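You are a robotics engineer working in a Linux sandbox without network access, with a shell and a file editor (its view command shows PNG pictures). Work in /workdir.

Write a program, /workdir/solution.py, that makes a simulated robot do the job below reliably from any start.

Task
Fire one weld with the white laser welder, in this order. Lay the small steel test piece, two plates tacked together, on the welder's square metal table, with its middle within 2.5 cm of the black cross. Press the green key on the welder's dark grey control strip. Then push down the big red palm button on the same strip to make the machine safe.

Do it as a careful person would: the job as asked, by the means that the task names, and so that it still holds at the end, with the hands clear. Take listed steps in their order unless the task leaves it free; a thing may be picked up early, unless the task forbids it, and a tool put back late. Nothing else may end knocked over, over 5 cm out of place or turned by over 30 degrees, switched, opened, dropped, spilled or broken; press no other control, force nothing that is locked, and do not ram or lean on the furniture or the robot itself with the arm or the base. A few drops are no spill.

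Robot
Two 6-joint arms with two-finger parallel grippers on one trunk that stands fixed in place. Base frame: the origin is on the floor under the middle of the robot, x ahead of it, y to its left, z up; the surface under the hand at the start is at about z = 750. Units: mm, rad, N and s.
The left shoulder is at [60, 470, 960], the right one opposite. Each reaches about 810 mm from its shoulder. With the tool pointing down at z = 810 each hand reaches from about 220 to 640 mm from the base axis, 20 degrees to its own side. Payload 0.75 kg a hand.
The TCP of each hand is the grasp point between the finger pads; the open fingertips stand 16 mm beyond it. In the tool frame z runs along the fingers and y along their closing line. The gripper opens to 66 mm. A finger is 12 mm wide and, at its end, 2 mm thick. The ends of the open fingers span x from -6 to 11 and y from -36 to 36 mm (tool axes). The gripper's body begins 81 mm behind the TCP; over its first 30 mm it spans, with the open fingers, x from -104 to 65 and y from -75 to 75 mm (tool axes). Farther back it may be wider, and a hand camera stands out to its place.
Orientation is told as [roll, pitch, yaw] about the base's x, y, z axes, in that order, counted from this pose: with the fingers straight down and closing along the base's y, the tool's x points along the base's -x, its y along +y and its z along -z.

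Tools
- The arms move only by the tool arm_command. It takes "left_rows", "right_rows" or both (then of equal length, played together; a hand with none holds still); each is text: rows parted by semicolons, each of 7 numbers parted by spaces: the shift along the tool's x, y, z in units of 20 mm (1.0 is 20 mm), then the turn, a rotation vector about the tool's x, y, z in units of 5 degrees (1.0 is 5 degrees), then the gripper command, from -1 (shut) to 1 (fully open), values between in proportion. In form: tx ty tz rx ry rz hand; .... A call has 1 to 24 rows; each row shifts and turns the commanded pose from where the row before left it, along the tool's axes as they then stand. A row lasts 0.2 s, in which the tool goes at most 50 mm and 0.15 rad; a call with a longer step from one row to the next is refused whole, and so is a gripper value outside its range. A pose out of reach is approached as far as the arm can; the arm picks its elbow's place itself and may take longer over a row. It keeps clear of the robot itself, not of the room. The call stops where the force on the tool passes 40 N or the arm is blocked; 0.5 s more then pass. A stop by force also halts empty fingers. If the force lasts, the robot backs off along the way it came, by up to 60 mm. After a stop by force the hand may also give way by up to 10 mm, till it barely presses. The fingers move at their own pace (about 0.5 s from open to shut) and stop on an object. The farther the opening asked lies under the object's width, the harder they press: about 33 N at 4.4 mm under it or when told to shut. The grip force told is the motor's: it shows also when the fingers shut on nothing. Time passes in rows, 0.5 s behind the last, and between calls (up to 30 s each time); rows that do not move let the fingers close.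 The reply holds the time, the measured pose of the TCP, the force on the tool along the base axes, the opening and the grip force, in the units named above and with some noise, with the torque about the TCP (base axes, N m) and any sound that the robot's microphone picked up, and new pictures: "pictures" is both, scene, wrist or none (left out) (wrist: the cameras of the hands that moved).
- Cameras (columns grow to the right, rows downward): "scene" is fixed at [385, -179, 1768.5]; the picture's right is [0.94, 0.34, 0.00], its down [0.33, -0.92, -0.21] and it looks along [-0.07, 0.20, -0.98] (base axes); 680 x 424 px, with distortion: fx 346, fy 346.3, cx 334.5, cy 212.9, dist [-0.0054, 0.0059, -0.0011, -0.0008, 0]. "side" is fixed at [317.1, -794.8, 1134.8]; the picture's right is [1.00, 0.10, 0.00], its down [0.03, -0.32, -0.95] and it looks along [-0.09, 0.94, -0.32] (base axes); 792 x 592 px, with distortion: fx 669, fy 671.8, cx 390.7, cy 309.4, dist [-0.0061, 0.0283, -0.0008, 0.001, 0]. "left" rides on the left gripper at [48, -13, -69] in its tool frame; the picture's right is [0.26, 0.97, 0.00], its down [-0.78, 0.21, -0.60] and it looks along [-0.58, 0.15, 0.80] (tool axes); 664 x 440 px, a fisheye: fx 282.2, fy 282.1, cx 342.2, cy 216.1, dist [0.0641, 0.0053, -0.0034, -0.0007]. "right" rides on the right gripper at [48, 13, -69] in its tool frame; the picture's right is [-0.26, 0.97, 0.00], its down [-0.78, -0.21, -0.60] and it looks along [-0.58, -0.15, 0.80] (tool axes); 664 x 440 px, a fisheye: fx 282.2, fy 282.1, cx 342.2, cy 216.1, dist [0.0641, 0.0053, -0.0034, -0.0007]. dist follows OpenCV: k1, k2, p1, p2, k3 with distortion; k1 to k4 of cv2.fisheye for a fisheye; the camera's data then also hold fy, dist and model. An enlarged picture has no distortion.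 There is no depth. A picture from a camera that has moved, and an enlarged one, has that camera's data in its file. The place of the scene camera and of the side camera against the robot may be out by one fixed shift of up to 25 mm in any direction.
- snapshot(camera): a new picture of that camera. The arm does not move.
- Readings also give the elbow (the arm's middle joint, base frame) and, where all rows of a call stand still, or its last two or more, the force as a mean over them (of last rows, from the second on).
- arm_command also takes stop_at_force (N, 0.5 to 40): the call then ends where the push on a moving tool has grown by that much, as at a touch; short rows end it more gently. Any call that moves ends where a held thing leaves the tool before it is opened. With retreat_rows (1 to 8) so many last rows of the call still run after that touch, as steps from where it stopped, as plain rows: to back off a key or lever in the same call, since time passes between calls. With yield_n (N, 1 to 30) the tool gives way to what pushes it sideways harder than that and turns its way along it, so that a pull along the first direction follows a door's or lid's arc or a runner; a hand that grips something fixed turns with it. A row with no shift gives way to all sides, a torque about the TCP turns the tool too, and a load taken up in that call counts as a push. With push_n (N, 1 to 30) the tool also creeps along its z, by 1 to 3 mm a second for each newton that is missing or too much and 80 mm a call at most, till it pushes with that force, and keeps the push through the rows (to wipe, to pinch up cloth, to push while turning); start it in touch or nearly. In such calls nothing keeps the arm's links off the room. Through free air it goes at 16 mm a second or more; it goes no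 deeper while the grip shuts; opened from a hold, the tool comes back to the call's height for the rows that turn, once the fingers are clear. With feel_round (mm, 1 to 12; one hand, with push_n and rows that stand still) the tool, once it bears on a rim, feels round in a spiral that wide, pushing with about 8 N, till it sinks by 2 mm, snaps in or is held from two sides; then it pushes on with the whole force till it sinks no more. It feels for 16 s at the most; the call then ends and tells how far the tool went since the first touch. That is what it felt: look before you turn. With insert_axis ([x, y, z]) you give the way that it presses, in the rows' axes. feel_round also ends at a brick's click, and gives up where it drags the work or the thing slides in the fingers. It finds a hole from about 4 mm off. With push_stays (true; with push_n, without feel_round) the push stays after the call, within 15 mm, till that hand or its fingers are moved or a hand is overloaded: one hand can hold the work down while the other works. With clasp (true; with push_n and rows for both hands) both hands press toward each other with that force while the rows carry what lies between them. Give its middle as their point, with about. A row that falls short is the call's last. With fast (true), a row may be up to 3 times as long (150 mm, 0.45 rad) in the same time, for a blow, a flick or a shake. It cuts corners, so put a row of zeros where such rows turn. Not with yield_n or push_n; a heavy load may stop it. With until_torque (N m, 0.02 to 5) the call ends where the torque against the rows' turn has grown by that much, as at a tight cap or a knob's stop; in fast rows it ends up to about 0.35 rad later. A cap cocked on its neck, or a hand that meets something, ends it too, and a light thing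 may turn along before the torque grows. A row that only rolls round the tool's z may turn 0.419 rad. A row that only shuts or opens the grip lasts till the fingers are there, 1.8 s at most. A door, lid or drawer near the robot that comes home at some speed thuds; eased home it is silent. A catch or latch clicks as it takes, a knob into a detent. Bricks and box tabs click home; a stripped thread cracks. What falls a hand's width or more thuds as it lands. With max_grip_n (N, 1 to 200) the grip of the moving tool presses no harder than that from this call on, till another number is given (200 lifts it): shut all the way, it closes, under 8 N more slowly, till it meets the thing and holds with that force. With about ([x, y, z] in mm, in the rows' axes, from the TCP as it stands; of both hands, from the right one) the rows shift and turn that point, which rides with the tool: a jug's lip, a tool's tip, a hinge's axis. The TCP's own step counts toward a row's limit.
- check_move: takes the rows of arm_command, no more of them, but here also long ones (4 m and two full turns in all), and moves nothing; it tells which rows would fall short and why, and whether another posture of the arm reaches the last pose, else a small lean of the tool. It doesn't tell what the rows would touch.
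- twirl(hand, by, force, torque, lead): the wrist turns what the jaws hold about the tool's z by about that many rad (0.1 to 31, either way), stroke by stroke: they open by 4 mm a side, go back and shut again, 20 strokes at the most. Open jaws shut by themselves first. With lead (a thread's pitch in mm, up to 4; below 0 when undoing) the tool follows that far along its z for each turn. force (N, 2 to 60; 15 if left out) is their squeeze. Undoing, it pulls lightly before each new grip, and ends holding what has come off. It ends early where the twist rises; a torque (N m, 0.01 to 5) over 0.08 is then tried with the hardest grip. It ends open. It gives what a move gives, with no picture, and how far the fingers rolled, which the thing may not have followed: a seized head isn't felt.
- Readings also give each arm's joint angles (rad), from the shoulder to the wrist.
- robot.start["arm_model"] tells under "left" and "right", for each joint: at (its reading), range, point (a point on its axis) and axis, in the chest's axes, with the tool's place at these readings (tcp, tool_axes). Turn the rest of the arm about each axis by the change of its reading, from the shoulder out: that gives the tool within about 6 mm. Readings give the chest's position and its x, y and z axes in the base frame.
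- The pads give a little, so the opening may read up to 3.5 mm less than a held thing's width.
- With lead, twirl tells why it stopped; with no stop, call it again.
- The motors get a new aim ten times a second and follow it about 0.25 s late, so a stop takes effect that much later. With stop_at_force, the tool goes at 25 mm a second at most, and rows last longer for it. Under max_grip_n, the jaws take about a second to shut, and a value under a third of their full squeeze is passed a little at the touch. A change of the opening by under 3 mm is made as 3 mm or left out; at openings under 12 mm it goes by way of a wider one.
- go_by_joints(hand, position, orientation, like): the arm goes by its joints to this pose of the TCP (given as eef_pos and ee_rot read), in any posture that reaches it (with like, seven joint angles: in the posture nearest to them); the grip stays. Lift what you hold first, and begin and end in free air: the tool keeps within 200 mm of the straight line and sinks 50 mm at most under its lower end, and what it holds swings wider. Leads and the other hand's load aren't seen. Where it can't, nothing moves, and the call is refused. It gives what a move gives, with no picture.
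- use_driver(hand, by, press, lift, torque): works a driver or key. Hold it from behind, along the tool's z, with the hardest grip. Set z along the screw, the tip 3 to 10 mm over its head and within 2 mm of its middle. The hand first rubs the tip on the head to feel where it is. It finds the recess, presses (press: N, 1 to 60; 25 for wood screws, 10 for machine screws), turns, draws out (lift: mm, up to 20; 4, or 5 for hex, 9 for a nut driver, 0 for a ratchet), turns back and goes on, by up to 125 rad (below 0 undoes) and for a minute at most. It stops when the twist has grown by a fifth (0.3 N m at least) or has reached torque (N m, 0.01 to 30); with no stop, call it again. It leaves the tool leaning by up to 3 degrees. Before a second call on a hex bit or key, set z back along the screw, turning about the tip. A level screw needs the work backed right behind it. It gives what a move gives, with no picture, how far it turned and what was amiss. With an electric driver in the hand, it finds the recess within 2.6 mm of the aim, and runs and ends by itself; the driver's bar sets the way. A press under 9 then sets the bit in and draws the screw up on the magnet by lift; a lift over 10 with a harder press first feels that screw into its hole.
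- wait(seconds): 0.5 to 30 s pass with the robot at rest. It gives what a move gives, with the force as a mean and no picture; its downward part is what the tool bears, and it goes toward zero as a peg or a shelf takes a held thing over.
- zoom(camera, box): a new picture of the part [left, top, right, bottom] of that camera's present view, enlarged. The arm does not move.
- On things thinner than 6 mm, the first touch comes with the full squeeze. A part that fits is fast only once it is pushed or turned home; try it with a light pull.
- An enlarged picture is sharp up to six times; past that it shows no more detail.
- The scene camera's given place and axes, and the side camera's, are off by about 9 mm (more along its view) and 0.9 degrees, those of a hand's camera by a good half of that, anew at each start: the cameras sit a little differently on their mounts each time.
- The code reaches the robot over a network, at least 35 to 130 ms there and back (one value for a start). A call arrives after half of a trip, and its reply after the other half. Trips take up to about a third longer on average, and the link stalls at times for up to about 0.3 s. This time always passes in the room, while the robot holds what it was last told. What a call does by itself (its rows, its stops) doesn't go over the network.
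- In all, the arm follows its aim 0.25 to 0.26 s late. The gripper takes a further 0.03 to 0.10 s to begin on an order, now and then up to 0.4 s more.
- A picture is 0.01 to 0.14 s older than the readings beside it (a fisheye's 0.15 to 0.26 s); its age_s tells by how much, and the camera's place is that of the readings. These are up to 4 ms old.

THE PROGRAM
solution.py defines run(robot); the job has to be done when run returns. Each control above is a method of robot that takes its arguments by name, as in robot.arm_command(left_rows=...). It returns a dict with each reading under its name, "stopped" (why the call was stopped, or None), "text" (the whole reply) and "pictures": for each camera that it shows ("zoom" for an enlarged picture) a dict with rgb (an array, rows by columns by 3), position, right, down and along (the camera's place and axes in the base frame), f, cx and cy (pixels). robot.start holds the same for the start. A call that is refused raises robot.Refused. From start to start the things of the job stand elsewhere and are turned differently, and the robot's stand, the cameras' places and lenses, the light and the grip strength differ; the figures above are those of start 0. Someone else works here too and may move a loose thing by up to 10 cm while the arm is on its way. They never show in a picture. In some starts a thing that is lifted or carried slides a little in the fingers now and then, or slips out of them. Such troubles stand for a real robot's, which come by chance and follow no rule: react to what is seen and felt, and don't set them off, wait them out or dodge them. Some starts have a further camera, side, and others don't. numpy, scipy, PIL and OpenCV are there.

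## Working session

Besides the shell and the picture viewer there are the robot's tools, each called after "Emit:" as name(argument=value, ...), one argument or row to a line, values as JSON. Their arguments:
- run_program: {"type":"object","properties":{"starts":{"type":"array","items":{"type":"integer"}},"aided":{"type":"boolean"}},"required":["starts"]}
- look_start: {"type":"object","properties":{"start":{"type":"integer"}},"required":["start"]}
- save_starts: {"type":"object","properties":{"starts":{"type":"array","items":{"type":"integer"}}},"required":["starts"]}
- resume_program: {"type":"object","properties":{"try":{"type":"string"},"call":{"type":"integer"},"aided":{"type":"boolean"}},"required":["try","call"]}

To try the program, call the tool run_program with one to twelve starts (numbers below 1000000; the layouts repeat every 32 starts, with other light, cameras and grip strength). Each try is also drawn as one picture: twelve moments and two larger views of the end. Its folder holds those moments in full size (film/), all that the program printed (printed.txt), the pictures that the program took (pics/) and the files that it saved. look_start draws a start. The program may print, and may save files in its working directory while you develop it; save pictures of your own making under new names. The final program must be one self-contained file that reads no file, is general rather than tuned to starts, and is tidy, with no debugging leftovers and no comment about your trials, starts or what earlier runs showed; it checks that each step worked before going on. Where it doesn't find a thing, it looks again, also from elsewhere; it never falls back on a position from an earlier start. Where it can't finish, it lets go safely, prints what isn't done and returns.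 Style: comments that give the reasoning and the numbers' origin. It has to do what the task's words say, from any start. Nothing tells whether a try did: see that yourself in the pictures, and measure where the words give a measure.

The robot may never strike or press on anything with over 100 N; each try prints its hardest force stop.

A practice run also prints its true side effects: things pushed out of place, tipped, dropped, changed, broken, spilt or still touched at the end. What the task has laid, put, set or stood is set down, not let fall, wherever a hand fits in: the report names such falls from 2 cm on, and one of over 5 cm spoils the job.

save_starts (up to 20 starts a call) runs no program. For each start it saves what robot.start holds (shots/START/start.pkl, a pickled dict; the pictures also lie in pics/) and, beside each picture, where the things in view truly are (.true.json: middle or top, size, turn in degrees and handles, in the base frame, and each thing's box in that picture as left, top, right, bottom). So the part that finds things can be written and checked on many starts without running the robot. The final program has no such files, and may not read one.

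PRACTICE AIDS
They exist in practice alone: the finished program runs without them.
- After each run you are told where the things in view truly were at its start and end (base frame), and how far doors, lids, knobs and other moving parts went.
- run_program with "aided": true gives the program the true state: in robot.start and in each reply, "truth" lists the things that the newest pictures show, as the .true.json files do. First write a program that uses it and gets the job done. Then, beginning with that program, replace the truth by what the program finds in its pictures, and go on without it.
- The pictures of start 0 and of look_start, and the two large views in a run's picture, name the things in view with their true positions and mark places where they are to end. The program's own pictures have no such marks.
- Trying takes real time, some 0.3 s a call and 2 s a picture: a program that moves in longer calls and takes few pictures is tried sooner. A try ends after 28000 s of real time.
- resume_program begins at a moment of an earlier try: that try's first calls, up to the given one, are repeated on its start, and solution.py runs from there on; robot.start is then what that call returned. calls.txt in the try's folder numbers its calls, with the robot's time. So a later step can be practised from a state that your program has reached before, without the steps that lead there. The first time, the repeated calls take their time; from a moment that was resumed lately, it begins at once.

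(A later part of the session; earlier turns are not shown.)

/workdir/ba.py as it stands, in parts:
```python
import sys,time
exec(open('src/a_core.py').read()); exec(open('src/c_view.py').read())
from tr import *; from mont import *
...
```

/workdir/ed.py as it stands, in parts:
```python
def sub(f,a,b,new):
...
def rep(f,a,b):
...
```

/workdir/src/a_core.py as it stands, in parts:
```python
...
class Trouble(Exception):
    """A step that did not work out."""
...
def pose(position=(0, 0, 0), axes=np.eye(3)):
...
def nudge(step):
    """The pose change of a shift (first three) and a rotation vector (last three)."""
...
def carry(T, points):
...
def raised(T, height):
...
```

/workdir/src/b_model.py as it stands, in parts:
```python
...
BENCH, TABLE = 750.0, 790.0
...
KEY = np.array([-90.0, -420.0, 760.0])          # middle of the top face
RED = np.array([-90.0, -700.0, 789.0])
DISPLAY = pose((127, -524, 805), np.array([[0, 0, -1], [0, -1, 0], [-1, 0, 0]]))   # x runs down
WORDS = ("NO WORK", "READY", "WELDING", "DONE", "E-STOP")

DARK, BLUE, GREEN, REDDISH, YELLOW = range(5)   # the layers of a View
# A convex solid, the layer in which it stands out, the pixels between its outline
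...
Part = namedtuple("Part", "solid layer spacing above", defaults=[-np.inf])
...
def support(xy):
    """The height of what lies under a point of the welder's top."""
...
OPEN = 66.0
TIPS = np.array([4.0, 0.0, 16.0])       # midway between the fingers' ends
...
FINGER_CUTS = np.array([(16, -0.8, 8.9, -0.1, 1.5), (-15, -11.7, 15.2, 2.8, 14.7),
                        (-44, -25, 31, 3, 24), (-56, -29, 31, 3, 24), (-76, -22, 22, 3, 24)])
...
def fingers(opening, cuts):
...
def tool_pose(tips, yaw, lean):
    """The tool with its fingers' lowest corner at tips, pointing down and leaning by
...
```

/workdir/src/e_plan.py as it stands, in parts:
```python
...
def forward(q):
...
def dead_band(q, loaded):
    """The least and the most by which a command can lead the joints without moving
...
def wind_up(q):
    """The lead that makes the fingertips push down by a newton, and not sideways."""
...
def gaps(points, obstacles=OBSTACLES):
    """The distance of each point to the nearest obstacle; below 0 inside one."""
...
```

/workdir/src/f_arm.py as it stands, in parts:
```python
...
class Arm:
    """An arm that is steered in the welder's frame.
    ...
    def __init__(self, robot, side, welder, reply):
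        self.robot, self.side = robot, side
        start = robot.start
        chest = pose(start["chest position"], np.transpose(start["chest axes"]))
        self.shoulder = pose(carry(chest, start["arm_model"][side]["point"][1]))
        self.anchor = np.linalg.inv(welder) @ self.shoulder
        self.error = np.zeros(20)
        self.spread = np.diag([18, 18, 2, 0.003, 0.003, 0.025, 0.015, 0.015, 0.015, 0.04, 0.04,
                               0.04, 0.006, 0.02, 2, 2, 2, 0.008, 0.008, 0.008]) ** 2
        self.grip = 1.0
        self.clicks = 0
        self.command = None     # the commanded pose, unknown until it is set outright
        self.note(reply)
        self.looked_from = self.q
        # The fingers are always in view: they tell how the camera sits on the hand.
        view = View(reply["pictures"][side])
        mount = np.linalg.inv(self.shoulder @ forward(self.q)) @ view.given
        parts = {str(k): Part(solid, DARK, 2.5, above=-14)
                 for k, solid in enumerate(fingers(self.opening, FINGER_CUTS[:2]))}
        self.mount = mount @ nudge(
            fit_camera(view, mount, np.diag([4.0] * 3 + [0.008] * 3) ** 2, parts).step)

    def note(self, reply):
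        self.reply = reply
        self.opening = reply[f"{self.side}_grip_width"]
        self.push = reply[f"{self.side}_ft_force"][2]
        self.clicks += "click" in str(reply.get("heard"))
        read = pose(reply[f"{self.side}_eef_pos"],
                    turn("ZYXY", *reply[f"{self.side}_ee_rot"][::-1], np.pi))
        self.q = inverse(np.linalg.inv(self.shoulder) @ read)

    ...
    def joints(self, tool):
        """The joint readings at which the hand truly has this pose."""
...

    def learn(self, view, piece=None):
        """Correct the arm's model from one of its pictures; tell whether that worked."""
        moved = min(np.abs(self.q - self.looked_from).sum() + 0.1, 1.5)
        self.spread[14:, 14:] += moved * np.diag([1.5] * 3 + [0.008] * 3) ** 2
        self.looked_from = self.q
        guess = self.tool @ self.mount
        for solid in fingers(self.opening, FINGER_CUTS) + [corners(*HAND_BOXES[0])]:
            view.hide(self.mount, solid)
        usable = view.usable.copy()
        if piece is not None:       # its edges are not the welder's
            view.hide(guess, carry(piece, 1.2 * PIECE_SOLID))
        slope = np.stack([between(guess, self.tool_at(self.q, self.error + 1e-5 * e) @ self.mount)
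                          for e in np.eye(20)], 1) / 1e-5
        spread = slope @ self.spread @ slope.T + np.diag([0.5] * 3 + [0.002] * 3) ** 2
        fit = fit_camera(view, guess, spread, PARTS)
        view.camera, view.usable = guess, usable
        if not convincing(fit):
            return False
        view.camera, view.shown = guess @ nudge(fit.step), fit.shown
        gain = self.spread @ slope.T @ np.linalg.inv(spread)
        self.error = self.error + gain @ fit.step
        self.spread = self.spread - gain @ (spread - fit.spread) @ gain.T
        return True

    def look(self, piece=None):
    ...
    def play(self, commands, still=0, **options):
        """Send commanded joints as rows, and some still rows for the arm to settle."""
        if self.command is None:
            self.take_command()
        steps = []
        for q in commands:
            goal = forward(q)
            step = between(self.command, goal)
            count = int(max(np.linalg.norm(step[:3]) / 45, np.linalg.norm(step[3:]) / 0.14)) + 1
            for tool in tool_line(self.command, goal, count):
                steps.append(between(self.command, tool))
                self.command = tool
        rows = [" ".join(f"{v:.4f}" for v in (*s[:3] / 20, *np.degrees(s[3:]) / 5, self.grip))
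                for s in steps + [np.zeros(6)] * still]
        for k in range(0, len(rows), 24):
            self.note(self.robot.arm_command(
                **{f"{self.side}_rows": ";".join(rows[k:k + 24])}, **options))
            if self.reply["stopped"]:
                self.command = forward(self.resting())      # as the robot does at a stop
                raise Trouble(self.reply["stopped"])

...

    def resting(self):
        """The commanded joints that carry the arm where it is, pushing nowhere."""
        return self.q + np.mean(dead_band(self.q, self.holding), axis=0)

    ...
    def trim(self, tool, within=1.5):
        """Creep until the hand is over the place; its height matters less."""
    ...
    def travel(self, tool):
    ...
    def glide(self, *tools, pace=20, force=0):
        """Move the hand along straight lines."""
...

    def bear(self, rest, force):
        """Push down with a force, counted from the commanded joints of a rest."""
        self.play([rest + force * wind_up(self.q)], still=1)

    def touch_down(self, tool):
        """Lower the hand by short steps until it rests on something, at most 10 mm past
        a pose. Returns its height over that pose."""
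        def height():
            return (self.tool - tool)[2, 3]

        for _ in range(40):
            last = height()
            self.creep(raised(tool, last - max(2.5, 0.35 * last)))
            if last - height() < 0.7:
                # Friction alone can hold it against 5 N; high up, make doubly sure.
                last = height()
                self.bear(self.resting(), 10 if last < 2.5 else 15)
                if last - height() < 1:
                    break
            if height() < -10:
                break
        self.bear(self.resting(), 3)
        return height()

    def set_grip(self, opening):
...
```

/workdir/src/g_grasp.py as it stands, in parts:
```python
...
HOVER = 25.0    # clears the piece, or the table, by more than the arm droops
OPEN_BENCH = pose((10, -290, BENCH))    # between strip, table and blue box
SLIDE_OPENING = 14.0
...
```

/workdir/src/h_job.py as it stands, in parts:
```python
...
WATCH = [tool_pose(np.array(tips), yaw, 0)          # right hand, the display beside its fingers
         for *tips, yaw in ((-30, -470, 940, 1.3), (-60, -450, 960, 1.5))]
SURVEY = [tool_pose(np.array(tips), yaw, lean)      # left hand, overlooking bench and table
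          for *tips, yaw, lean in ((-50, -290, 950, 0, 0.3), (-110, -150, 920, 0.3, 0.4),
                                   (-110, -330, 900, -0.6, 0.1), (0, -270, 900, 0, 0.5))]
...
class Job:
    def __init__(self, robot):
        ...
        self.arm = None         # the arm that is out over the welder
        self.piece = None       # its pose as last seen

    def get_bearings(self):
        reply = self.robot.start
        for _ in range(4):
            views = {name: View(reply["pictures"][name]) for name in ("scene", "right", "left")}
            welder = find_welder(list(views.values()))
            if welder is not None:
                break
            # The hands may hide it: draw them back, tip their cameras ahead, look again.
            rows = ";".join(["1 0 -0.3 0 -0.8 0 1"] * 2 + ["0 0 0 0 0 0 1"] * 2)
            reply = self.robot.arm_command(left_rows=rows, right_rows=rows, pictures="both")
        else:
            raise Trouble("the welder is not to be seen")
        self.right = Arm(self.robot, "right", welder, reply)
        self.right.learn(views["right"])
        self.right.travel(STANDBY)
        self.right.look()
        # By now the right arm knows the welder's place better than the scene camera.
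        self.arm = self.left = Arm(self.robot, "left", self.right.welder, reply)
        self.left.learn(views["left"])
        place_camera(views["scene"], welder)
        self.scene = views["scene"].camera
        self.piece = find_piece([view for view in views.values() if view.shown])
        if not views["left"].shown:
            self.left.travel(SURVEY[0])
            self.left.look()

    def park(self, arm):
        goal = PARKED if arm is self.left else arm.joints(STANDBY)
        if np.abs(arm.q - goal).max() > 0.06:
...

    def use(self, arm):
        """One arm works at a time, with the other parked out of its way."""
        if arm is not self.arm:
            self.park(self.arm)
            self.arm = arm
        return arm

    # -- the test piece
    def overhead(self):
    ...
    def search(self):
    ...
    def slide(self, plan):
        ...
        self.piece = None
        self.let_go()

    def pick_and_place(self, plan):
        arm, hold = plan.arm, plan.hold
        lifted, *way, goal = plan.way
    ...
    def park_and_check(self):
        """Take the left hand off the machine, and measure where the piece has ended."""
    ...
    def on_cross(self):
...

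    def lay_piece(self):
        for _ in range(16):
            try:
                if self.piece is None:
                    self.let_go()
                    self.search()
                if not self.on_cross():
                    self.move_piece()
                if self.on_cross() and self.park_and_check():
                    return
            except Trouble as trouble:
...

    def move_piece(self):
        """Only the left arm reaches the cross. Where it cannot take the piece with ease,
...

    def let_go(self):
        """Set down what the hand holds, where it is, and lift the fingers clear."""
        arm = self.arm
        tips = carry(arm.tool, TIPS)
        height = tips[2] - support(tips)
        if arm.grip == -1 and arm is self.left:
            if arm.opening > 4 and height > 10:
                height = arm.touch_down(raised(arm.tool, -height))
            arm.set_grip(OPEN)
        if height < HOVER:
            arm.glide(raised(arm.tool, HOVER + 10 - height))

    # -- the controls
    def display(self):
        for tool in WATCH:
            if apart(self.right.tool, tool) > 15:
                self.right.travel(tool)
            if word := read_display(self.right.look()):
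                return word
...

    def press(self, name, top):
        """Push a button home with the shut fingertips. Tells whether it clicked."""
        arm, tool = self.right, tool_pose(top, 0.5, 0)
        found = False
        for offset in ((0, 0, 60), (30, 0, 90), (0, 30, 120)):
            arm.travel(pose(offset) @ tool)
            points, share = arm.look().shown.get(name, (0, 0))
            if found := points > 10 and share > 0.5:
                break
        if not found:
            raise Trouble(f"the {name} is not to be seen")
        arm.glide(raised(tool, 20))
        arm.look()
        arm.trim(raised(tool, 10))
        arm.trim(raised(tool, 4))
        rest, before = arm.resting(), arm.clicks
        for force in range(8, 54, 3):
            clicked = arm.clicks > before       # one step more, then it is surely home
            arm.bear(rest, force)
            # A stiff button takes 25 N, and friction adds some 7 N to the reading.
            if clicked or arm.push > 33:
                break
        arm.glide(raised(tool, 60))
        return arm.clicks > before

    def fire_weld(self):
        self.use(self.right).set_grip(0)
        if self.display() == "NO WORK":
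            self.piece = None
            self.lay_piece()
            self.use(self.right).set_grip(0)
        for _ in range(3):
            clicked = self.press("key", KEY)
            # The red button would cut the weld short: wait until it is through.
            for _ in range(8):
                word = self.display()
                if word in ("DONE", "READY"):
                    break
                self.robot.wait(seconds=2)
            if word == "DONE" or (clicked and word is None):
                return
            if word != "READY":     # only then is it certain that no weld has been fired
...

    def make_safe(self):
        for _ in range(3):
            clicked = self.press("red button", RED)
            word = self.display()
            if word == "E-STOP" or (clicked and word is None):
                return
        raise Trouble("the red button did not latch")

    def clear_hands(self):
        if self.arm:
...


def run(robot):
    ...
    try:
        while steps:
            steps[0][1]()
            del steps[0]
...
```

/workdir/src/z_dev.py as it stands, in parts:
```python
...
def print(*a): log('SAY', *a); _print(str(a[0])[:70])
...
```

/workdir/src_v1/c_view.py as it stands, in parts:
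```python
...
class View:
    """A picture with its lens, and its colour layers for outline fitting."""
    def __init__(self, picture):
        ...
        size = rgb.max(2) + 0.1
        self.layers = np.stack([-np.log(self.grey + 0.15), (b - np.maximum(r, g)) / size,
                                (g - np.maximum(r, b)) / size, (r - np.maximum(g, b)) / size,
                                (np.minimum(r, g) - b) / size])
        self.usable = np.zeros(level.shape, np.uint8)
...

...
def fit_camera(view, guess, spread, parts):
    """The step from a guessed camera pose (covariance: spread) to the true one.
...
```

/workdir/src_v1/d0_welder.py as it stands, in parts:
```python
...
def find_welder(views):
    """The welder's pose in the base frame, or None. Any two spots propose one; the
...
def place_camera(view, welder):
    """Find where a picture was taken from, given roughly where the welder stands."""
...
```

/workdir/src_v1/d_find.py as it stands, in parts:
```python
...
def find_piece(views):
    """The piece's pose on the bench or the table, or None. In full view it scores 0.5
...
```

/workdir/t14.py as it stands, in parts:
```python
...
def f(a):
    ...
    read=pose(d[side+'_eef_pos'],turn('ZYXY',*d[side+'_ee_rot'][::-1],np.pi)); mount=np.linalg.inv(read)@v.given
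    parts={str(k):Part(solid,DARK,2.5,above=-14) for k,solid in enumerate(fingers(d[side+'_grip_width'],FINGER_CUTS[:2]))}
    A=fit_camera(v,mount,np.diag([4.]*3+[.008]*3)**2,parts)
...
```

```bash
cd /workdir && python3 - <<'E'
from ed import *
rep('src/b_model.py','DARK, BLUE, GREEN, REDDISH, YELLOW = range(5)   #','DARK, BLUE, GREEN, REDDISH, YELLOW, BLACK = range(6)    #')
rep('src/c_view.py','''        self.layers = np.stack([''','''        # BLACK is flat below the fingers' own grey, so that only their outlines show.
        self.layers = np.stack([''')
rep('src/c_view.py','''(np.minimum(r, g) - b) / size])''','''(np.minimum(r, g) - b) / size, -1.5 * np.clip(self.grey, 0.2, 0.6)])''')
rep('src/f_arm.py','Part(solid, DARK, 2.5','Part(solid, BLACK, 2.5')
rep('t14.py','Part(solid,DARK','Part(solid,BLACK')
rep('t14.py','r[1]<.8 ','r[1]<.9 ')
E
export OMP_NUM_THREADS=1; time python3 t14.py
```

```text
0 r 0.87 143 [-1.4 -3.7 -0.8] | 0.87 [ 0. -0. -0.]
1 r 0.84 153 [-1.5  2.6  8.2] | 0.84 [ 0.  -0.   0.1]
4 l 0.88 156 [-3.2  2.8  6.5] | 0.88 [-0.1 -0.1  0.1]
4 r 0.90 147 [ 0.7  0.8 -0.3] | 0.90 [-0.  -0.1 -0.1]
5 l 0.90 167 [ 0.4 -0.9  9.2] | 0.89 [ 0.  -0.   0.1]
7 r 0.88 131 [-3.7 -1.7 -8.5] | 0.89 [-0.1  0.  -0. ]
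8 l 0.89 141 [-0.3 -3.  -3.2] | 0.89 [-0.  -0.  -0.1]
8 r 0.89 136 [-0.8  0.5 -6.7] | 0.89 [-0.   0.  -0.1]
9 l 0.87 143 [-4.4 -2.3  0.4] | 0.87 [-0.1 -0.   0. ]
9 r 0.87 150 [-5.7  0.   3.1] | 0.87 [-0.1 -0.   0. ]
10 l 0.88 141 [ 6.1 -1.6 -2.1] | 0.88 [ 0.1 -0.1  0.1]
10 r 0.84 144 [2.1 2.3 3.3] | 0.85 [-0.  0.  0.]
11 r 0.81 140 [ 1.4 -0.4  3.3] | 0.82 [ 0.   0.1 -0. ]
12 l 0.90 157 [ 0.7 -5.   3.7] | 0.90 [ 0. -0.  0.]
12 r 0.89 166 [-1.1 -1.9  8.6] | 0.90 [ 0.  -0.1  0.1]
15 r 0.86 140 [ 3.2  0.3 -0.6] | 0.86 [ 0. -0. -0.]
16 r 0.88 160 [-1.6  0.8  6.8] | 0.89 [-0.  -0.   0.1]
17 r 0.85 137 [-0.4  1.6 -0.7] | 0.85 [-0.2 -0.   0.4]
19 l 0.90 155 [ 2.3 -1.   3.9] | 0.92 [-0.   0.  -0.1]
20 r 0.85 123 [ -1.3   0.7 -13.2] | 0.88 [-0.1  0.1 -0.3]
22 l 0.90 145 [-0.8 -0.6 -1.2] | 0.89 [-0.1 -0.   0.2]
22 r 0.88 160 [-1.2 -0.3  7.1] | 0.90 [-0. -0.  0.]
23 l 0.89 156 [0.6 0.8 5.1] | 0.90 [-0.  0.  0.]
26 l 0.89 150 [-5.8  0.5  3.5] | 0.89 [-0.1  0.   0. ]
28 r 0.83 142 [ 1.2 -1.2  3.6] | 0.83 [ 0. -0. -0.]
29 r 0.85 136 [-6.3  2.7 -1.9] | 0.85 [-0.1 -0.2  0. ]
30 l 0.90 148 [-3.4  1.2  0.9] | 0.90 [-0.1 -0.   0. ]
31 l 0.89 131 [ 0.   2.5 -8.7] | 0.88 [ 0.  -0.3  0.2]
33 r 0.81 149 [ 0.9 -3.2  8. ] | 0.82 [ 0. -0. -0.]
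36 l 0.88 130 [-0.1 -0.7 -9.2] | 0.87 [ 0.1 -0.   0.1]
37 l 0.88 147 [ 1.7 -2.6  0.2] | 0.88 [ 0. -0. -0.]
37 r 0.90 139 [-4.3  7.3 -4.1] | 0.89 [-0.2  0.   0.3]
38 l 0.88 129 [  3.8  -3.4 -11.3] | 0.88 [ 0.1  0.  -0.1]
[3.2 2.9 5.7 1.6 1.4 3.8] [ 8.3  8.  16.4  4.4  3.7 11.1]
real	1m27.808s
user	2m52.796s
sys	0m0.837s
```

View /workdir/v/m.png

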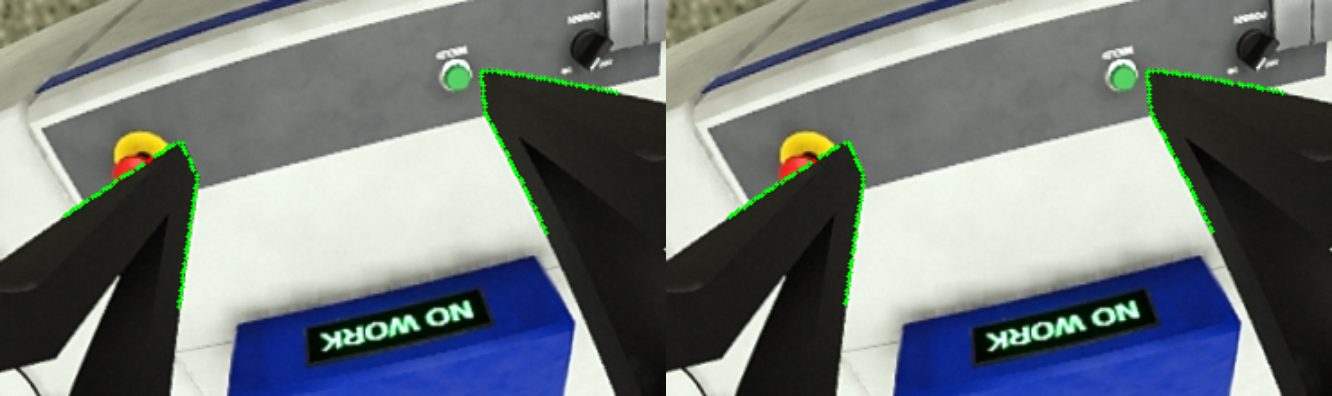

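```bash
cd /workdir && cat > solution.py <<'E'
import numpy as np, cv2
def run(robot):
    print(robot.start['clock'])
    r=robot.arm_command(right_rows=';'.join(['0 0 -1.5 0 0 0 -1']+['0 0 -2 0 0 -4 -1']*3),pictures='wrist',fast=True)
    ims=[]
    for k in range(12):
        im=r['pictures']['right']['rgb'][::-1,::-1,::-1][120:440,330:664].copy(); cv2.putText(im,str(r['clock']),(5,25),0,.8,(0,255,255),2); ims.append(im)
        if r.get('heard'): print(r['clock'],r['heard'])
        if k>6: robot.wait(seconds=25)
        r=robot.arm_command(right_rows='0 0 0 0 0 0 -1',pictures='wrist')
    cv2.imwrite('d.png',np.vstack([np.hstack(ims[i:i+4]) for i in(0,4,8)]))
E
```

```text
(no output)
```

Emit:
resume_program(
  try="013_start31",
  call=50,
)

```text
start 31: the program ran to its end; ended at 238 s after 18 calls; force stops 0; side effects: none; picture: runs/014_start31/film.png
truly, at the start (base frame, mm): tacked steel coupon middle [442.0, -17.0, 754.0], turned -90.0 degrees; laser welder table top [370.0, 350.0, 790.0], turned -90.0 degrees; laser welder weld key middle [280.0, -70.0, 756.0], slid to -0.0 (shut 0.0, open 4.0); laser welder emergency stop middle [280.0, -350.0, 774.0], slid to 0.0 (shut 0.0, open 8.0); laser welder main switch middle [280.0, 50.0, 761.0], turned to 90.0 degrees (shut 0.0, open 90.0)
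truly, at the end (base frame, mm): tacked steel coupon middle [375.0, 350.0, 794.0], turned -51.0 degrees; laser welder table top [370.0, 350.0, 790.0], turned -90.0 degrees; laser welder weld key middle [280.0, -70.0, 756.0], slid to -0.0 (shut 0.0, open 4.0); laser welder emergency stop middle [280.0, -350.0, 774.0], slid to 0.0 (shut 0.0, open 8.0); laser welder main switch middle [280.0, 50.0, 761.0], turned to 90.0 degrees (shut 0.0, open 90.0)
truly, parts that move: laser welder weld key slides from 0 (shut) to 4 (open) mm: -0 at the start, -0 to 2.4 on the way, -0 at the end; laser welder emergency stop slides from 0 (shut) to 8 (open) mm: 0 at the start, 0 to 0 on the way, 0 at the end; laser welder main switch turns from 0 (shut) to 90 (open) degrees: 90 at the start, 90 to 90 on the way, 90 at the end; scanner turntable power switch turns from 0 (shut) to 50 (open) degrees: -0 at the start, -0 to -0 on the way, -0 at the end; scanner turntable platter turns from 0 (shut) to 360 (open) degrees: 0 at the start, 0 to 0 on the way, 0 at the end
98.6
```

View /workdir/runs/014_start31/d.png

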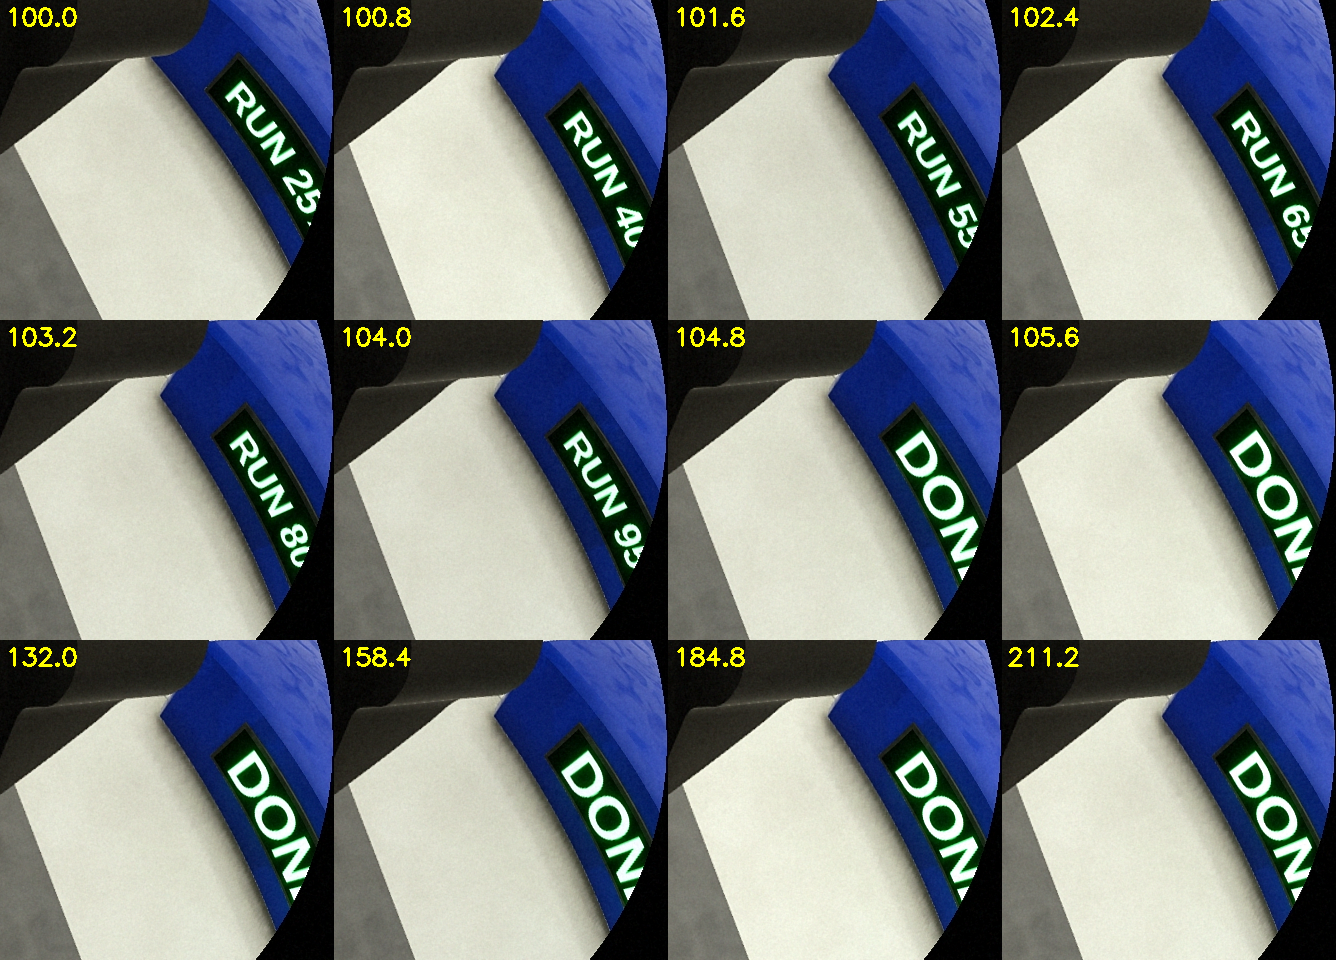

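```bash
cd /workdir && python3 - <<'E'
from ed import *
rep('src/b_model.py','"WELDING"','"RUN 50%"')
rep('src/b_model.py','''"E-STOP")
''','''"E-STOP")
WELD_TIME = 6.0     # the display counts up to 100% in this time
''')
rep('src/g_grasp.py','pose((10, -290, BENCH))','pose((-5, -260, BENCH))')
f='src/f_arm.py'
sub(f,'        # The fingers are always in view','    def note','''        self.mount = None       # the camera's pose on the hand
        self.mount_share = -1   # how much of the fingers' outline bore that out

''')
rep(f,'''    def learn(self, view, piece=None):
        """Correct the arm's model from one of its pictures; tell whether that worked."""
''','''    def find_mount(self, view):
        """The fingers are always in view: they tell how the camera sits on the hand."""
        given = np.linalg.inv(self.shoulder @ forward(self.q)) @ view.given
        parts = {str(k): Part(solid, BLACK, 2.5, above=-14)
                 for k, solid in enumerate(fingers(self.opening, FINGER_CUTS[:2]))}
        fit = fit_camera(view, given, np.diag([3.5, 3.5, 6] + [0.008] * 3) ** 2, parts)
        if fit.share > self.mount_share:
            self.mount, self.mount_share = given @ nudge(fit.step), fit.share

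    def learn(self, view, piece=None):
        """Correct the arm's model from one of its pictures; tell whether that worked."""
        if self.mount_share < 0.75 and self.grip == 1:
            self.find_mount(view)
''')
sub(f,'    def bear(self','    def touch_down','''    def bear(self, tool, force):
        """Aim for a pose with a downward push. Unlike creep, this adds nothing up."""
        q = self.joints(tool)
        self.play([self.resting(q) + force * wind_up(q)], still=1)

''')
rep(f,'''    def resting(self):
        """The commanded joints that carry the arm where it is, pushing nowhere."""
        return self.q + np.mean(dead_band(self.q, self.holding), axis=0)''','''    def resting(self, q):
        """The commanded joints that just carry the arm at q, pushing nowhere."""
        return q + np.mean(dead_band(q, self.holding), axis=0)''')
rep(f,'self.bear(self.resting(),','self.bear(self.tool,')
rep(f,'self.resting()','self.resting(self.q)')
f='src/h_job.py'
sub(f,'    def press(self','    def clear_hands','''    def press(self, name, top):
        """Push a button with the shut fingertips until it clicks; tell whether it did."""
        arm, tool = self.right, tool_pose(top, 0.5, 0)
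        arm.set_grip(0)
        for offset in ((0, 0, 60), (30, 0, 90), (0, 30, 120)):
            arm.travel(pose(offset) @ tool)
            points, share = arm.look().shown.get(name, (0, 0))
            if points > 10 and share > 0.5:
                break
        else:
            raise Trouble(f"the {name} is not to be seen")
        arm.glide(raised(tool, 25))
        arm.look()
        before, force = arm.clicks, 6
        try:
            arm.trim(raised(tool, 12))
            height = 12
            # A stiff button takes 25 N, and friction adds some 6 N to the reading.
            while arm.clicks == before and arm.push < 32 and force < 50 and height > -20:
                arm.bear(raised(tool, height - 3), force)
                last, height = height, (arm.tool - tool)[2, 3]
                force += 3 * (last - height < 1.2)
            if arm.push < 26:       # one step past the click, so that it is surely home
                arm.bear(raised(tool, height - 3), force + 3)
        except Trouble as trouble:
            print(f"The push on the {name} ended early: {trouble}")
        if arm.clicks > before:
            self.clicked.add(name)
        arm.glide(raised(arm.tool, 60))

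    def fire_weld(self):
        """One attempt; tells whether the weld is through. The display keeps DONE after a
        weld, so while it reads READY none has been fired."""
        word = self.display()
        if word == "DONE" or (word is None and "key" in self.clicked):
            return True
        if word == "NO WORK":
            self.piece = None
            self.persist(self.lay_piece, 8)
        elif word in ("READY", None) and self.presses < 3:
            self.press("key", KEY)
        self.robot.wait(seconds=WELD_TIME)      # the red button would cut the weld short
        return False

    def make_safe(self):
        """One attempt; tells whether the red button has latched."""
        self.press("red button", RED)
        word = self.display()
        return word == "E-STOP" or (word is None and "red button" in self.clicked)

    def persist(self, attempt, times):
        for _ in range(times):
            try:
                if attempt():
                    return
            except Trouble as trouble:
                print(f"Trying again: {trouble}")
                self.piece = None
        raise Trouble(f"{times} attempts failed")

''')
rep(f,' and self.presses < 3','')
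rep(f,'until it clicks; tell whether it did.','until it clicks.')
rep(f,'''    def display(self):
        for tool in WATCH:
''','''    def display(self):
        self.let_go()
        for tool in WATCH:
''')
rep(f,'''                self.right.travel(tool)
            if word''','''                self.use(self.right).travel(tool)
            if word''')
rep(f,'''        arm, tool = self.right, tool_pose(top, 0.5, 0)
        arm.set_grip(0)
''','''        arm, tool = self.right, tool_pose(top, 0.5, 0)
''')
rep(f,'''        self.let_go()
        for tool in WATCH:
''','''        self.let_go()
        self.right.set_grip(0)
        for tool in WATCH:
''')
rep(f,'''        self.press("red button", RED)
        word = self.display()
        return word == "E-STOP" or (word is None and "red button" in self.clicked)
''','''        word = self.display()
        if word == "E-STOP" or (word is None and "red button" in self.clicked):
            return True
        self.press("red button", RED)
        return False
''')
sub(f,'    def lay_piece','    def move_piece','''    def lay_piece(self):
        """One attempt; tells whether the piece lies on the cross, with the hand away."""
        if self.piece is None:
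            self.let_go()
            self.search()
        if not self.on_cross():
            self.move_piece()
        return self.on_cross() and self.park_and_check()

''')
rep(f,'''        self.piece = None       # its pose as last seen
''','''        self.piece = None       # its pose as last seen
        self.clicked = set()    # the buttons that have been heard to click
''')
rep(f,'''        self.piece = None
        self.let_go()

    def pick''','''        self.piece = None

    def pick''')
sub(f,'''        tips = carry(arm.tool, TIPS)''','    # -- the controls','''        tips = carry(arm.tool, TIPS)
        if arm is self.left and arm.grip == -1:
            if arm.opening > 4 and tips[2] > support(tips) + 10:
                arm.touch_down(raised(arm.tool, support(tips) - tips[2]))
            arm.set_grip(OPEN)
        if gaps(carry(arm.tool, [TIPS]))[0] < 15:
            arm.glide(raised(arm.tool, HOVER + 5))

''')
sub(f,'def run(robot)',None,'''def run(robot):
    job = Job(robot)
    steps = [("find the welder", job.get_bearings, 4),
             ("lay the piece on the cross", job.lay_piece, 16),
             ("fire the weld", job.fire_weld, 6),
             ("push the red button", job.make_safe, 6)]
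    try:
        while steps:
            job.persist(*steps[0][1:])
            del steps[0]
        print("Done: the piece lies on the cross, one weld is fired, the machine is stopped.")
    except (Trouble, robot.Refused) as trouble:
        print(f"Not done: {', '.join(step[0] for step in steps)} ({trouble}).")
    try:
        job.persist(job.clear_hands, 3)
    except (Trouble, robot.Refused) as trouble:
        print(f"The hands are not parked ({trouble}).")
''')
rep(f,'''            self.park(self.arm)


def run''','''            self.park(self.arm)
        return True


def run''')
sub(f,'    def get_bearings','    def park(self','''    def get_bearings(self):
        """Find the welder in the pictures, and with it where each hand truly is."""
        reply = self.robot.start
        for _ in range(4):
            views = {name: View(reply["pictures"][name]) for name in ("scene", "right", "left")}
            welder = find_welder(list(views.values()))
            if welder is not None:
                break
            # The hands may hide it: draw them back, tip their cameras ahead, look again.
            rows = ";".join(["1 0 -0.3 0 -0.8 0 1"] * 2 + ["0 0 0 0 0 0 1"] * 2)
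            reply = self.robot.arm_command(left_rows=rows, right_rows=rows, pictures="both")
        else:
            raise Trouble("the welder is not to be seen")
        self.right = Arm(self.robot, "right", welder, reply)
        self.right.learn(views["right"])
        self.park(self.right)
        self.right.look()
        # By now the right arm knows the welder's place better than the scene camera.
        self.arm = self.left = Arm(self.robot, "left", self.right.welder, reply)
        self.left.learn(views["left"])
        place_camera(views["scene"], welder)
        self.scene = views["scene"].camera
        self.piece = find_piece([view for view in views.values() if view.shown])
        if not views["left"].shown:
            self.left.travel(SURVEY[0])
            self.left.look()

''')
rep(f,'''    steps = [("find the welder", job.get_bearings, 4),
             ("lay''','''    steps = [("lay''')
rep(f,'''    try:
        while steps:''','''    try:
        job.get_bearings()
        while steps:''')
E
python3 build.py dev
```

```text
1333 lines
```

Emit:
run_program(
  starts=[18,4,6,8,13,14,16,19],
  aided=true,
)

```text
start 18: the program ran to its end; ended at 139 s after 75 calls; force stops 0; side effects: none; picture: runs/015_start18/film.png
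truly, at the start (base frame, mm): tacked steel coupon middle [413.0, 108.0, 754.0], turned -90.0 degrees; laser welder table top [520.0, 350.0, 790.0], turned -90.0 degrees; laser welder weld key middle [430.0, -70.0, 756.0], slid to -0.0 (shut 0.0, open 4.0); laser welder emergency stop middle [430.0, -350.0, 774.0], slid to 0.0 (shut 0.0, open 8.0); laser welder main switch middle [430.0, 50.0, 761.0], turned to 90.0 degrees (shut 0.0, open 90.0)
truly, at the end (base frame, mm): tacked steel coupon middle [524.0, 350.0, 794.0], turned -109.0 degrees; laser welder table top [520.0, 350.0, 790.0], turned -90.0 degrees; laser welder weld key middle [430.0, -70.0, 756.0], slid to -0.0 (shut 0.0, open 4.0); laser welder emergency stop middle [430.0, -350.0, 766.0], slid to 8.0 (shut 0.0, open 8.0); scanner turntable power switch middle [387.0, -642.0, 742.0], turned to -0.0 degrees (shut 0.0, open 50.0); laser welder main switch middle [430.0, 50.0, 761.0], turned to 90.0 degrees (shut 0.0, open 90.0); scanner turntable platter middle [520.0, -730.0, 782.0], turned to 0.0 degrees (shut 0.0, open 360.0)
truly, parts that move: laser welder weld key slides from 0 (shut) to 4 (open) mm: -0 at the start, -0 to 4 on the way, -0 at the end; laser welder emergency stop slides from 0 (shut) to 8 (open) mm: 0 at the start, 0 to 8 on the way, 8 at the end; laser welder main switch turns from 0 (shut) to 90 (open) degrees: 90 at the start, 90 to 90 on the way, 90 at the end; scanner turntable power switch turns from 0 (shut) to 50 (open) degrees: -0 at the start, -0 to -0 on the way, -0 at the end; scanner turntable platter turns from 0 (shut) to 360 (open) degrees: 0 at the start, 0 to 0 on the way, 0 at the end
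Done: the piece lies on the cross, one weld is fired, the machine is s

start 4: the program ran to its end; ended at 133 s after 74 calls; force stops 0; side effects: none; picture: runs/015_start4/film.png
truly, at the start (base frame, mm): tacked steel coupon middle [397.0, 58.0, 754.0], turned -90.0 degrees; laser welder table top [420.0, 350.0, 790.0], turned -90.0 degrees; laser welder weld key middle [330.0, -70.0, 756.0], slid to -0.0 (shut 0.0, open 4.0); laser welder emergency stop middle [330.0, -350.0, 774.0], slid to 0.0 (shut 0.0, open 8.0); laser welder main switch middle [330.0, 50.0, 761.0], turned to 90.0 degrees (shut 0.0, open 90.0)
truly, at the end (base frame, mm): tacked steel coupon middle [425.0, 351.0, 794.0], turned -58.0 degrees; laser welder table top [420.0, 350.0, 790.0], turned -90.0 degrees; laser welder weld key middle [330.0, -70.0, 756.0], slid to -0.0 (shut 0.0, open 4.0); laser welder emergency stop middle [330.0, -350.0, 766.0], slid to 8.0 (shut 0.0, open 8.0); laser welder main switch middle [330.0, 50.0, 761.0], turned to 90.0 degrees (shut 0.0, open 90.0); scanner turntable power switch middle [287.0, -642.0, 742.0], turned to -0.0 degrees (shut 0.0, open 50.0); scanner turntable platter middle [420.0, -730.0, 782.0], turned to 0.0 degrees (shut 0.0, open 360.0)
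truly, parts that move: laser welder weld key slides from 0 (shut) to 4 (open) mm: -0 at the start, -0 to 4 on the way, -0 at the end; laser welder emergency stop slides from 0 (shut) to 8 (open) mm: 0 at the start, 0 to 8 on the way, 8 at the end; laser welder main switch turns from 0 (shut) to 90 (open) degrees: 90 at the start, 90 to 90 on the way, 90 at the end; scanner turntable power switch turns from 0 (shut) to 50 (open) degrees: -0 at the start, -0 to -0 on the way, -0 at the end; scanner turntable platter turns from 0 (shut) to 360 (open) degrees: 0 at the start, 0 to 0 on the way, 0 at the end
Done: the piece lies on the cross, one weld is fired, the machine is s

start 6: the program ran to its end; ended at 159 s after 86 calls; force stops 0; side effects: none; picture: runs/015_start6/film.png
truly, at the start (base frame, mm): tacked steel coupon middle [456.0, 37.0, 754.0], turned -90.0 degrees; laser welder table top [420.0, 350.0, 790.0], turned -90.0 degrees; laser welder weld key middle [330.0, -70.0, 756.0], slid to -0.0 (shut 0.0, open 4.0); laser welder emergency stop middle [330.0, -350.0, 774.0], slid to 0.0 (shut 0.0, open 8.0); laser welder main switch middle [330.0, 50.0, 761.0], turned to 90.0 degrees (shut 0.0, open 90.0)
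truly, at the end (base frame, mm): tacked steel coupon middle [426.0, 348.0, 794.0], turned -142.0 degrees; laser welder table top [420.0, 350.0, 790.0], turned -90.0 degrees; laser welder weld key middle [330.0, -70.0, 756.0], slid to -0.0 (shut 0.0, open 4.0); laser welder emergency stop middle [330.0, -350.0, 766.0], slid to 8.0 (shut 0.0, open 8.0); scanner turntable power switch middle [287.0, -642.0, 742.0], turned to -0.0 degrees (shut 0.0, open 50.0); laser welder main switch middle [330.0, 50.0, 761.0], turned to 90.0 degrees (shut 0.0, open 90.0); scanner turntable platter middle [420.0, -730.0, 782.0], turned to 0.0 degrees (shut 0.0, open 360.0)
truly, parts that move: laser welder weld key slides from 0 (shut) to 4 (open) mm: -0 at the start, -0 to 4 on the way, -0 at the end; laser welder emergency stop slides from 0 (shut) to 8 (open) mm: 0 at the start, 0 to 8 on the way, 8 at the end; laser welder main switch turns from 0 (shut) to 90 (open) degrees: 90 at the start, 90 to 90 on the way, 90 at the end; scanner turntable power switch turns from 0 (shut) to 50 (open) degrees: -0 at the start, -0 to -0 on the way, -0 at the end; scanner turntable platter turns from 0 (shut) to 360 (open) degrees: 0 at the start, 0 to 0 on the way, 0 at the end
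Trying again: the piece is not where it was
Done: the piece lies on the cross, one weld is fired, the machine is s

start 8: the program ran to its end; ended at 148 s after 79 calls; force stops 0; side effects: none; picture: runs/015_start8/film.png
truly, at the start (base frame, mm): tacked steel coupon middle [458.0, 42.0, 754.0], turned -90.0 degrees; laser welder table top [420.0, 350.0, 790.0], turned -90.0 degrees; laser welder weld key middle [330.0, -70.0, 756.0], slid to -0.0 (shut 0.0, open 4.0); laser welder emergency stop middle [330.0, -350.0, 774.0], slid to 0.0 (shut 0.0, open 8.0); laser welder main switch middle [330.0, 50.0, 761.0], turned to 90.0 degrees (shut 0.0, open 90.0)
truly, at the end (base frame, mm): tacked steel coupon middle [424.0, 348.0, 794.0], turned -59.0 degrees; laser welder table top [420.0, 350.0, 790.0], turned -90.0 degrees; laser welder weld key middle [330.0, -70.0, 756.0], slid to -0.0 (shut 0.0, open 4.0); laser welder emergency stop middle [330.0, -350.0, 766.0], slid to 8.0 (shut 0.0, open 8.0); laser welder main switch middle [330.0, 50.0, 761.0], turned to 90.0 degrees (shut 0.0, open 90.0); scanner turntable power switch middle [287.0, -642.0, 742.0], turned to -0.0 degrees (shut 0.0, open 50.0); scanner turntable platter middle [420.0, -730.0, 782.0], turned to 0.0 degrees (shut 0.0, open 360.0)
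truly, parts that move: laser welder weld key slides from 0 (shut) to 4 (open) mm: -0 at the start, -0 to 4 on the way, -0 at the end; laser welder emergency stop slides from 0 (shut) to 8 (open) mm: 0 at the start, 0 to 8 on the way, 8 at the end; laser welder main switch turns from 0 (shut) to 90 (open) degrees: 90 at the start, 90 to 90 on the way, 90 at the end; scanner turntable power switch turns from 0 (shut) to 50 (open) degrees: -0 at the start, -0 to -0 on the way, -0 at the end; scanner turntable platter turns from 0 (shut) to 360 (open) degrees: 0 at the start, 0 to 0 on the way, 0 at the end
Done: the piece lies on the cross, one weld is fired, the machine is s

start 13: the program ran to its end; ended at 139 s after 75 calls; force stops 0; side effects: none; picture: runs/015_start13/film.png
truly, at the start (base frame, mm): tacked steel coupon middle [529.0, 75.0, 754.0], turned -90.0 degrees; laser welder table top [470.0, 350.0, 790.0], turned -90.0 degrees; laser welder weld key middle [380.0, -70.0, 756.0], slid to -0.0 (shut 0.0, open 4.0); laser welder emergency stop middle [380.0, -350.0, 774.0], slid to 0.0 (shut 0.0, open 8.0); laser welder main switch middle [380.0, 50.0, 761.0], turned to 90.0 degrees (shut 0.0, open 90.0)
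truly, at the end (base frame, mm): tacked steel coupon middle [474.0, 353.0, 794.0], turned -60.0 degrees; laser welder table top [470.0, 350.0, 790.0], turned -90.0 degrees; laser welder weld key middle [380.0, -70.0, 756.0], slid to -0.0 (shut 0.0, open 4.0); laser welder emergency stop middle [380.0, -350.0, 766.0], slid to 8.0 (shut 0.0, open 8.0); scanner turntable power switch middle [337.0, -642.0, 742.0], turned to -0.0 degrees (shut 0.0, open 50.0); laser welder main switch middle [380.0, 50.0, 761.0], turned to 90.0 degrees (shut 0.0, open 90.0); scanner turntable platter middle [470.0, -730.0, 782.0], turned to 0.0 degrees (shut 0.0, open 360.0)
truly, parts that move: laser welder weld key slides from 0 (shut) to 4 (open) mm: -0 at the start, -0 to 4 on the way, -0 at the end; laser welder emergency stop slides from 0 (shut) to 8 (open) mm: 0 at the start, 0 to 8 on the way, 8 at the end; laser welder main switch turns from 0 (shut) to 90 (open) degrees: 90 at the start, 90 to 90 on the way, 90 at the end; scanner turntable power switch turns from 0 (shut) to 50 (open) degrees: -0 at the start, -0 to -0 on the way, -0 at the end; scanner turntable platter turns from 0 (shut) to 360 (open) degrees: 0 at the start, 0 to 0 on the way, 0 at the end
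Done: the piece lies on the cross, one weld is fired, the machine is s

start 14: the program ran to its end; ended at 157 s after 80 calls; force stops 0; side effects: none; picture: runs/015_start14/film.png
truly, at the start (base frame, mm): tacked steel coupon middle [539.0, 88.0, 754.0], turned -90.0 degrees; laser welder table top [420.0, 350.0, 790.0], turned -90.0 degrees; laser welder weld key middle [330.0, -70.0, 756.0], slid to -0.0 (shut 0.0, open 4.0); laser welder emergency stop middle [330.0, -350.0, 774.0], slid to 0.0 (shut 0.0, open 8.0); laser welder main switch middle [330.0, 50.0, 761.0], turned to 90.0 degrees (shut 0.0, open 90.0)
truly, at the end (base frame, mm): tacked steel coupon middle [421.0, 351.0, 794.0], turned -60.0 degrees; laser welder table top [420.0, 350.0, 790.0], turned -90.0 degrees; laser welder weld key middle [330.0, -70.0, 756.0], slid to -0.0 (shut 0.0, open 4.0); laser welder emergency stop middle [330.0, -350.0, 766.0], slid to 8.0 (shut 0.0, open 8.0); laser welder main switch middle [330.0, 50.0, 761.0], turned to 90.0 degrees (shut 0.0, open 90.0); scanner turntable power switch middle [287.0, -642.0, 742.0], turned to -0.0 degrees (shut 0.0, open 50.0); scanner turntable platter middle [420.0, -730.0, 782.0], turned to 0.0 degrees (shut 0.0, open 360.0)
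truly, parts that move: laser welder weld key slides from 0 (shut) to 4 (open) mm: -0 at the start, -0 to 4 on the way, -0 at the end; laser welder emergency stop slides from 0 (shut) to 8 (open) mm: 0 at the start, 0 to 8 on the way, 8 at the end; laser welder main switch turns from 0 (shut) to 90 (open) degrees: 90 at the start, 90 to 90 on the way, 90 at the end; scanner turntable power switch turns from 0 (shut) to 50 (open) degrees: -0 at the start, -0 to -0 on the way, -0 at the end; scanner turntable platter turns from 0 (shut) to 360 (open) degrees: 0 at the start, 0 to 0 on the way, 0 at the end
Done: the piece lies on the cross, one weld is fired, the machine is s

start 16: the program ran to its end; ended at 145 s after 78 calls; force stops 0; side effects: none; picture: runs/015_start16/film.png
truly, at the start (base frame, mm): tacked steel coupon middle [476.0, 64.0, 754.0], turned -90.0 degrees; laser welder table top [420.0, 400.0, 790.0], turned -90.0 degrees; laser welder weld key middle [330.0, -20.0, 756.0], slid to -0.0 (shut 0.0, open 4.0); laser welder emergency stop middle [330.0, -300.0, 774.0], slid to 0.0 (shut 0.0, open 8.0); laser welder main switch middle [330.0, 100.0, 761.0], turned to 90.0 degrees (shut 0.0, open 90.0)
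truly, at the end (base frame, mm): tacked steel coupon middle [425.0, 402.0, 794.0], turned -61.0 degrees; laser welder table top [420.0, 400.0, 790.0], turned -90.0 degrees; laser welder weld key middle [330.0, -20.0, 756.0], slid to -0.0 (shut 0.0, open 4.0); laser welder emergency stop middle [330.0, -300.0, 766.0], slid to 8.0 (shut 0.0, open 8.0); laser welder main switch middle [330.0, 100.0, 761.0], turned to 90.0 degrees (shut 0.0, open 90.0); scanner turntable power switch middle [287.0, -592.0, 742.0], turned to -0.0 degrees (shut 0.0, open 50.0); scanner turntable platter middle [420.0, -680.0, 782.0], turned to 0.0 degrees (shut 0.0, open 360.0)
truly, parts that move: laser welder weld key slides from 0 (shut) to 4 (open) mm: -0 at the start, -0 to 4 on the way, -0 at the end; laser welder emergency stop slides from 0 (shut) to 8 (open) mm: 0 at the start, 0 to 8 on the way, 8 at the end; laser welder main switch turns from 0 (shut) to 90 (open) degrees: 90 at the start, 90 to 90 on the way, 90 at the end; scanner turntable power switch turns from 0 (shut) to 50 (open) degrees: -0 at the start, -0 to -0 on the way, -0 at the end; scanner turntable platter turns from 0 (shut) to 360 (open) degrees: 0 at the start, 0 to 0 on the way, 0 at the end
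Done: the piece lies on the cross, one weld is fired, the machine is s

start 19: the program ran to its end; ended at 176 s after 100 calls; force stops 0; side effects: none; picture: runs/015_start19/film.png
truly, at the start (base frame, mm): tacked steel coupon middle [507.0, 67.0, 754.0], turned -90.0 degrees; laser welder table top [470.0, 350.0, 790.0], turned -90.0 degrees; laser welder weld key middle [380.0, -70.0, 756.0], slid to -0.0 (shut 0.0, open 4.0); laser welder emergency stop middle [380.0, -350.0, 774.0], slid to 0.0 (shut 0.0, open 8.0); laser welder main switch middle [380.0, 50.0, 761.0], turned to 90.0 degrees (shut 0.0, open 90.0)
truly, at the end (base frame, mm): tacked steel coupon middle [472.0, 350.0, 794.0], turned -64.0 degrees; laser welder table top [470.0, 350.0, 790.0], turned -90.0 degrees; laser welder weld key middle [380.0, -70.0, 756.0], slid to -0.0 (shut 0.0, open 4.0); laser welder emergency stop middle [380.0, -350.0, 766.0], slid to 8.0 (shut 0.0, open 8.0); scanner turntable power switch middle [337.0, -642.0, 742.0], turned to -0.0 degrees (shut 0.0, open 50.0); laser welder main switch middle [380.0, 50.0, 761.0], turned to 90.0 degrees (shut 0.0, open 90.0)
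truly, parts that move: laser welder weld key slides from 0 (shut) to 4 (open) mm: -0 at the start, -0 to 4 on the way, -0 at the end; laser welder emergency stop slides from 0 (shut) to 8 (open) mm: 0 at the start, 0 to 8 on the way, 8 at the end; laser welder main switch turns from 0 (shut) to 90 (open) degrees: 90 at the start, 90 to 90 on the way, 90 at the end; scanner turntable power switch turns from 0 (shut) to 50 (open) degrees: -0 at the start, -0 to -0 on the way, -0 at the end; scanner turntable platter turns from 0 (shut) to 360 (open) degrees: 0 at the start, 0 to 0 on the way, 0 at the end
Trying again: stopped in row 2 (left hand): the held thing left the to
Done: the piece lies on the cross, one weld is fired, the machine is s
```

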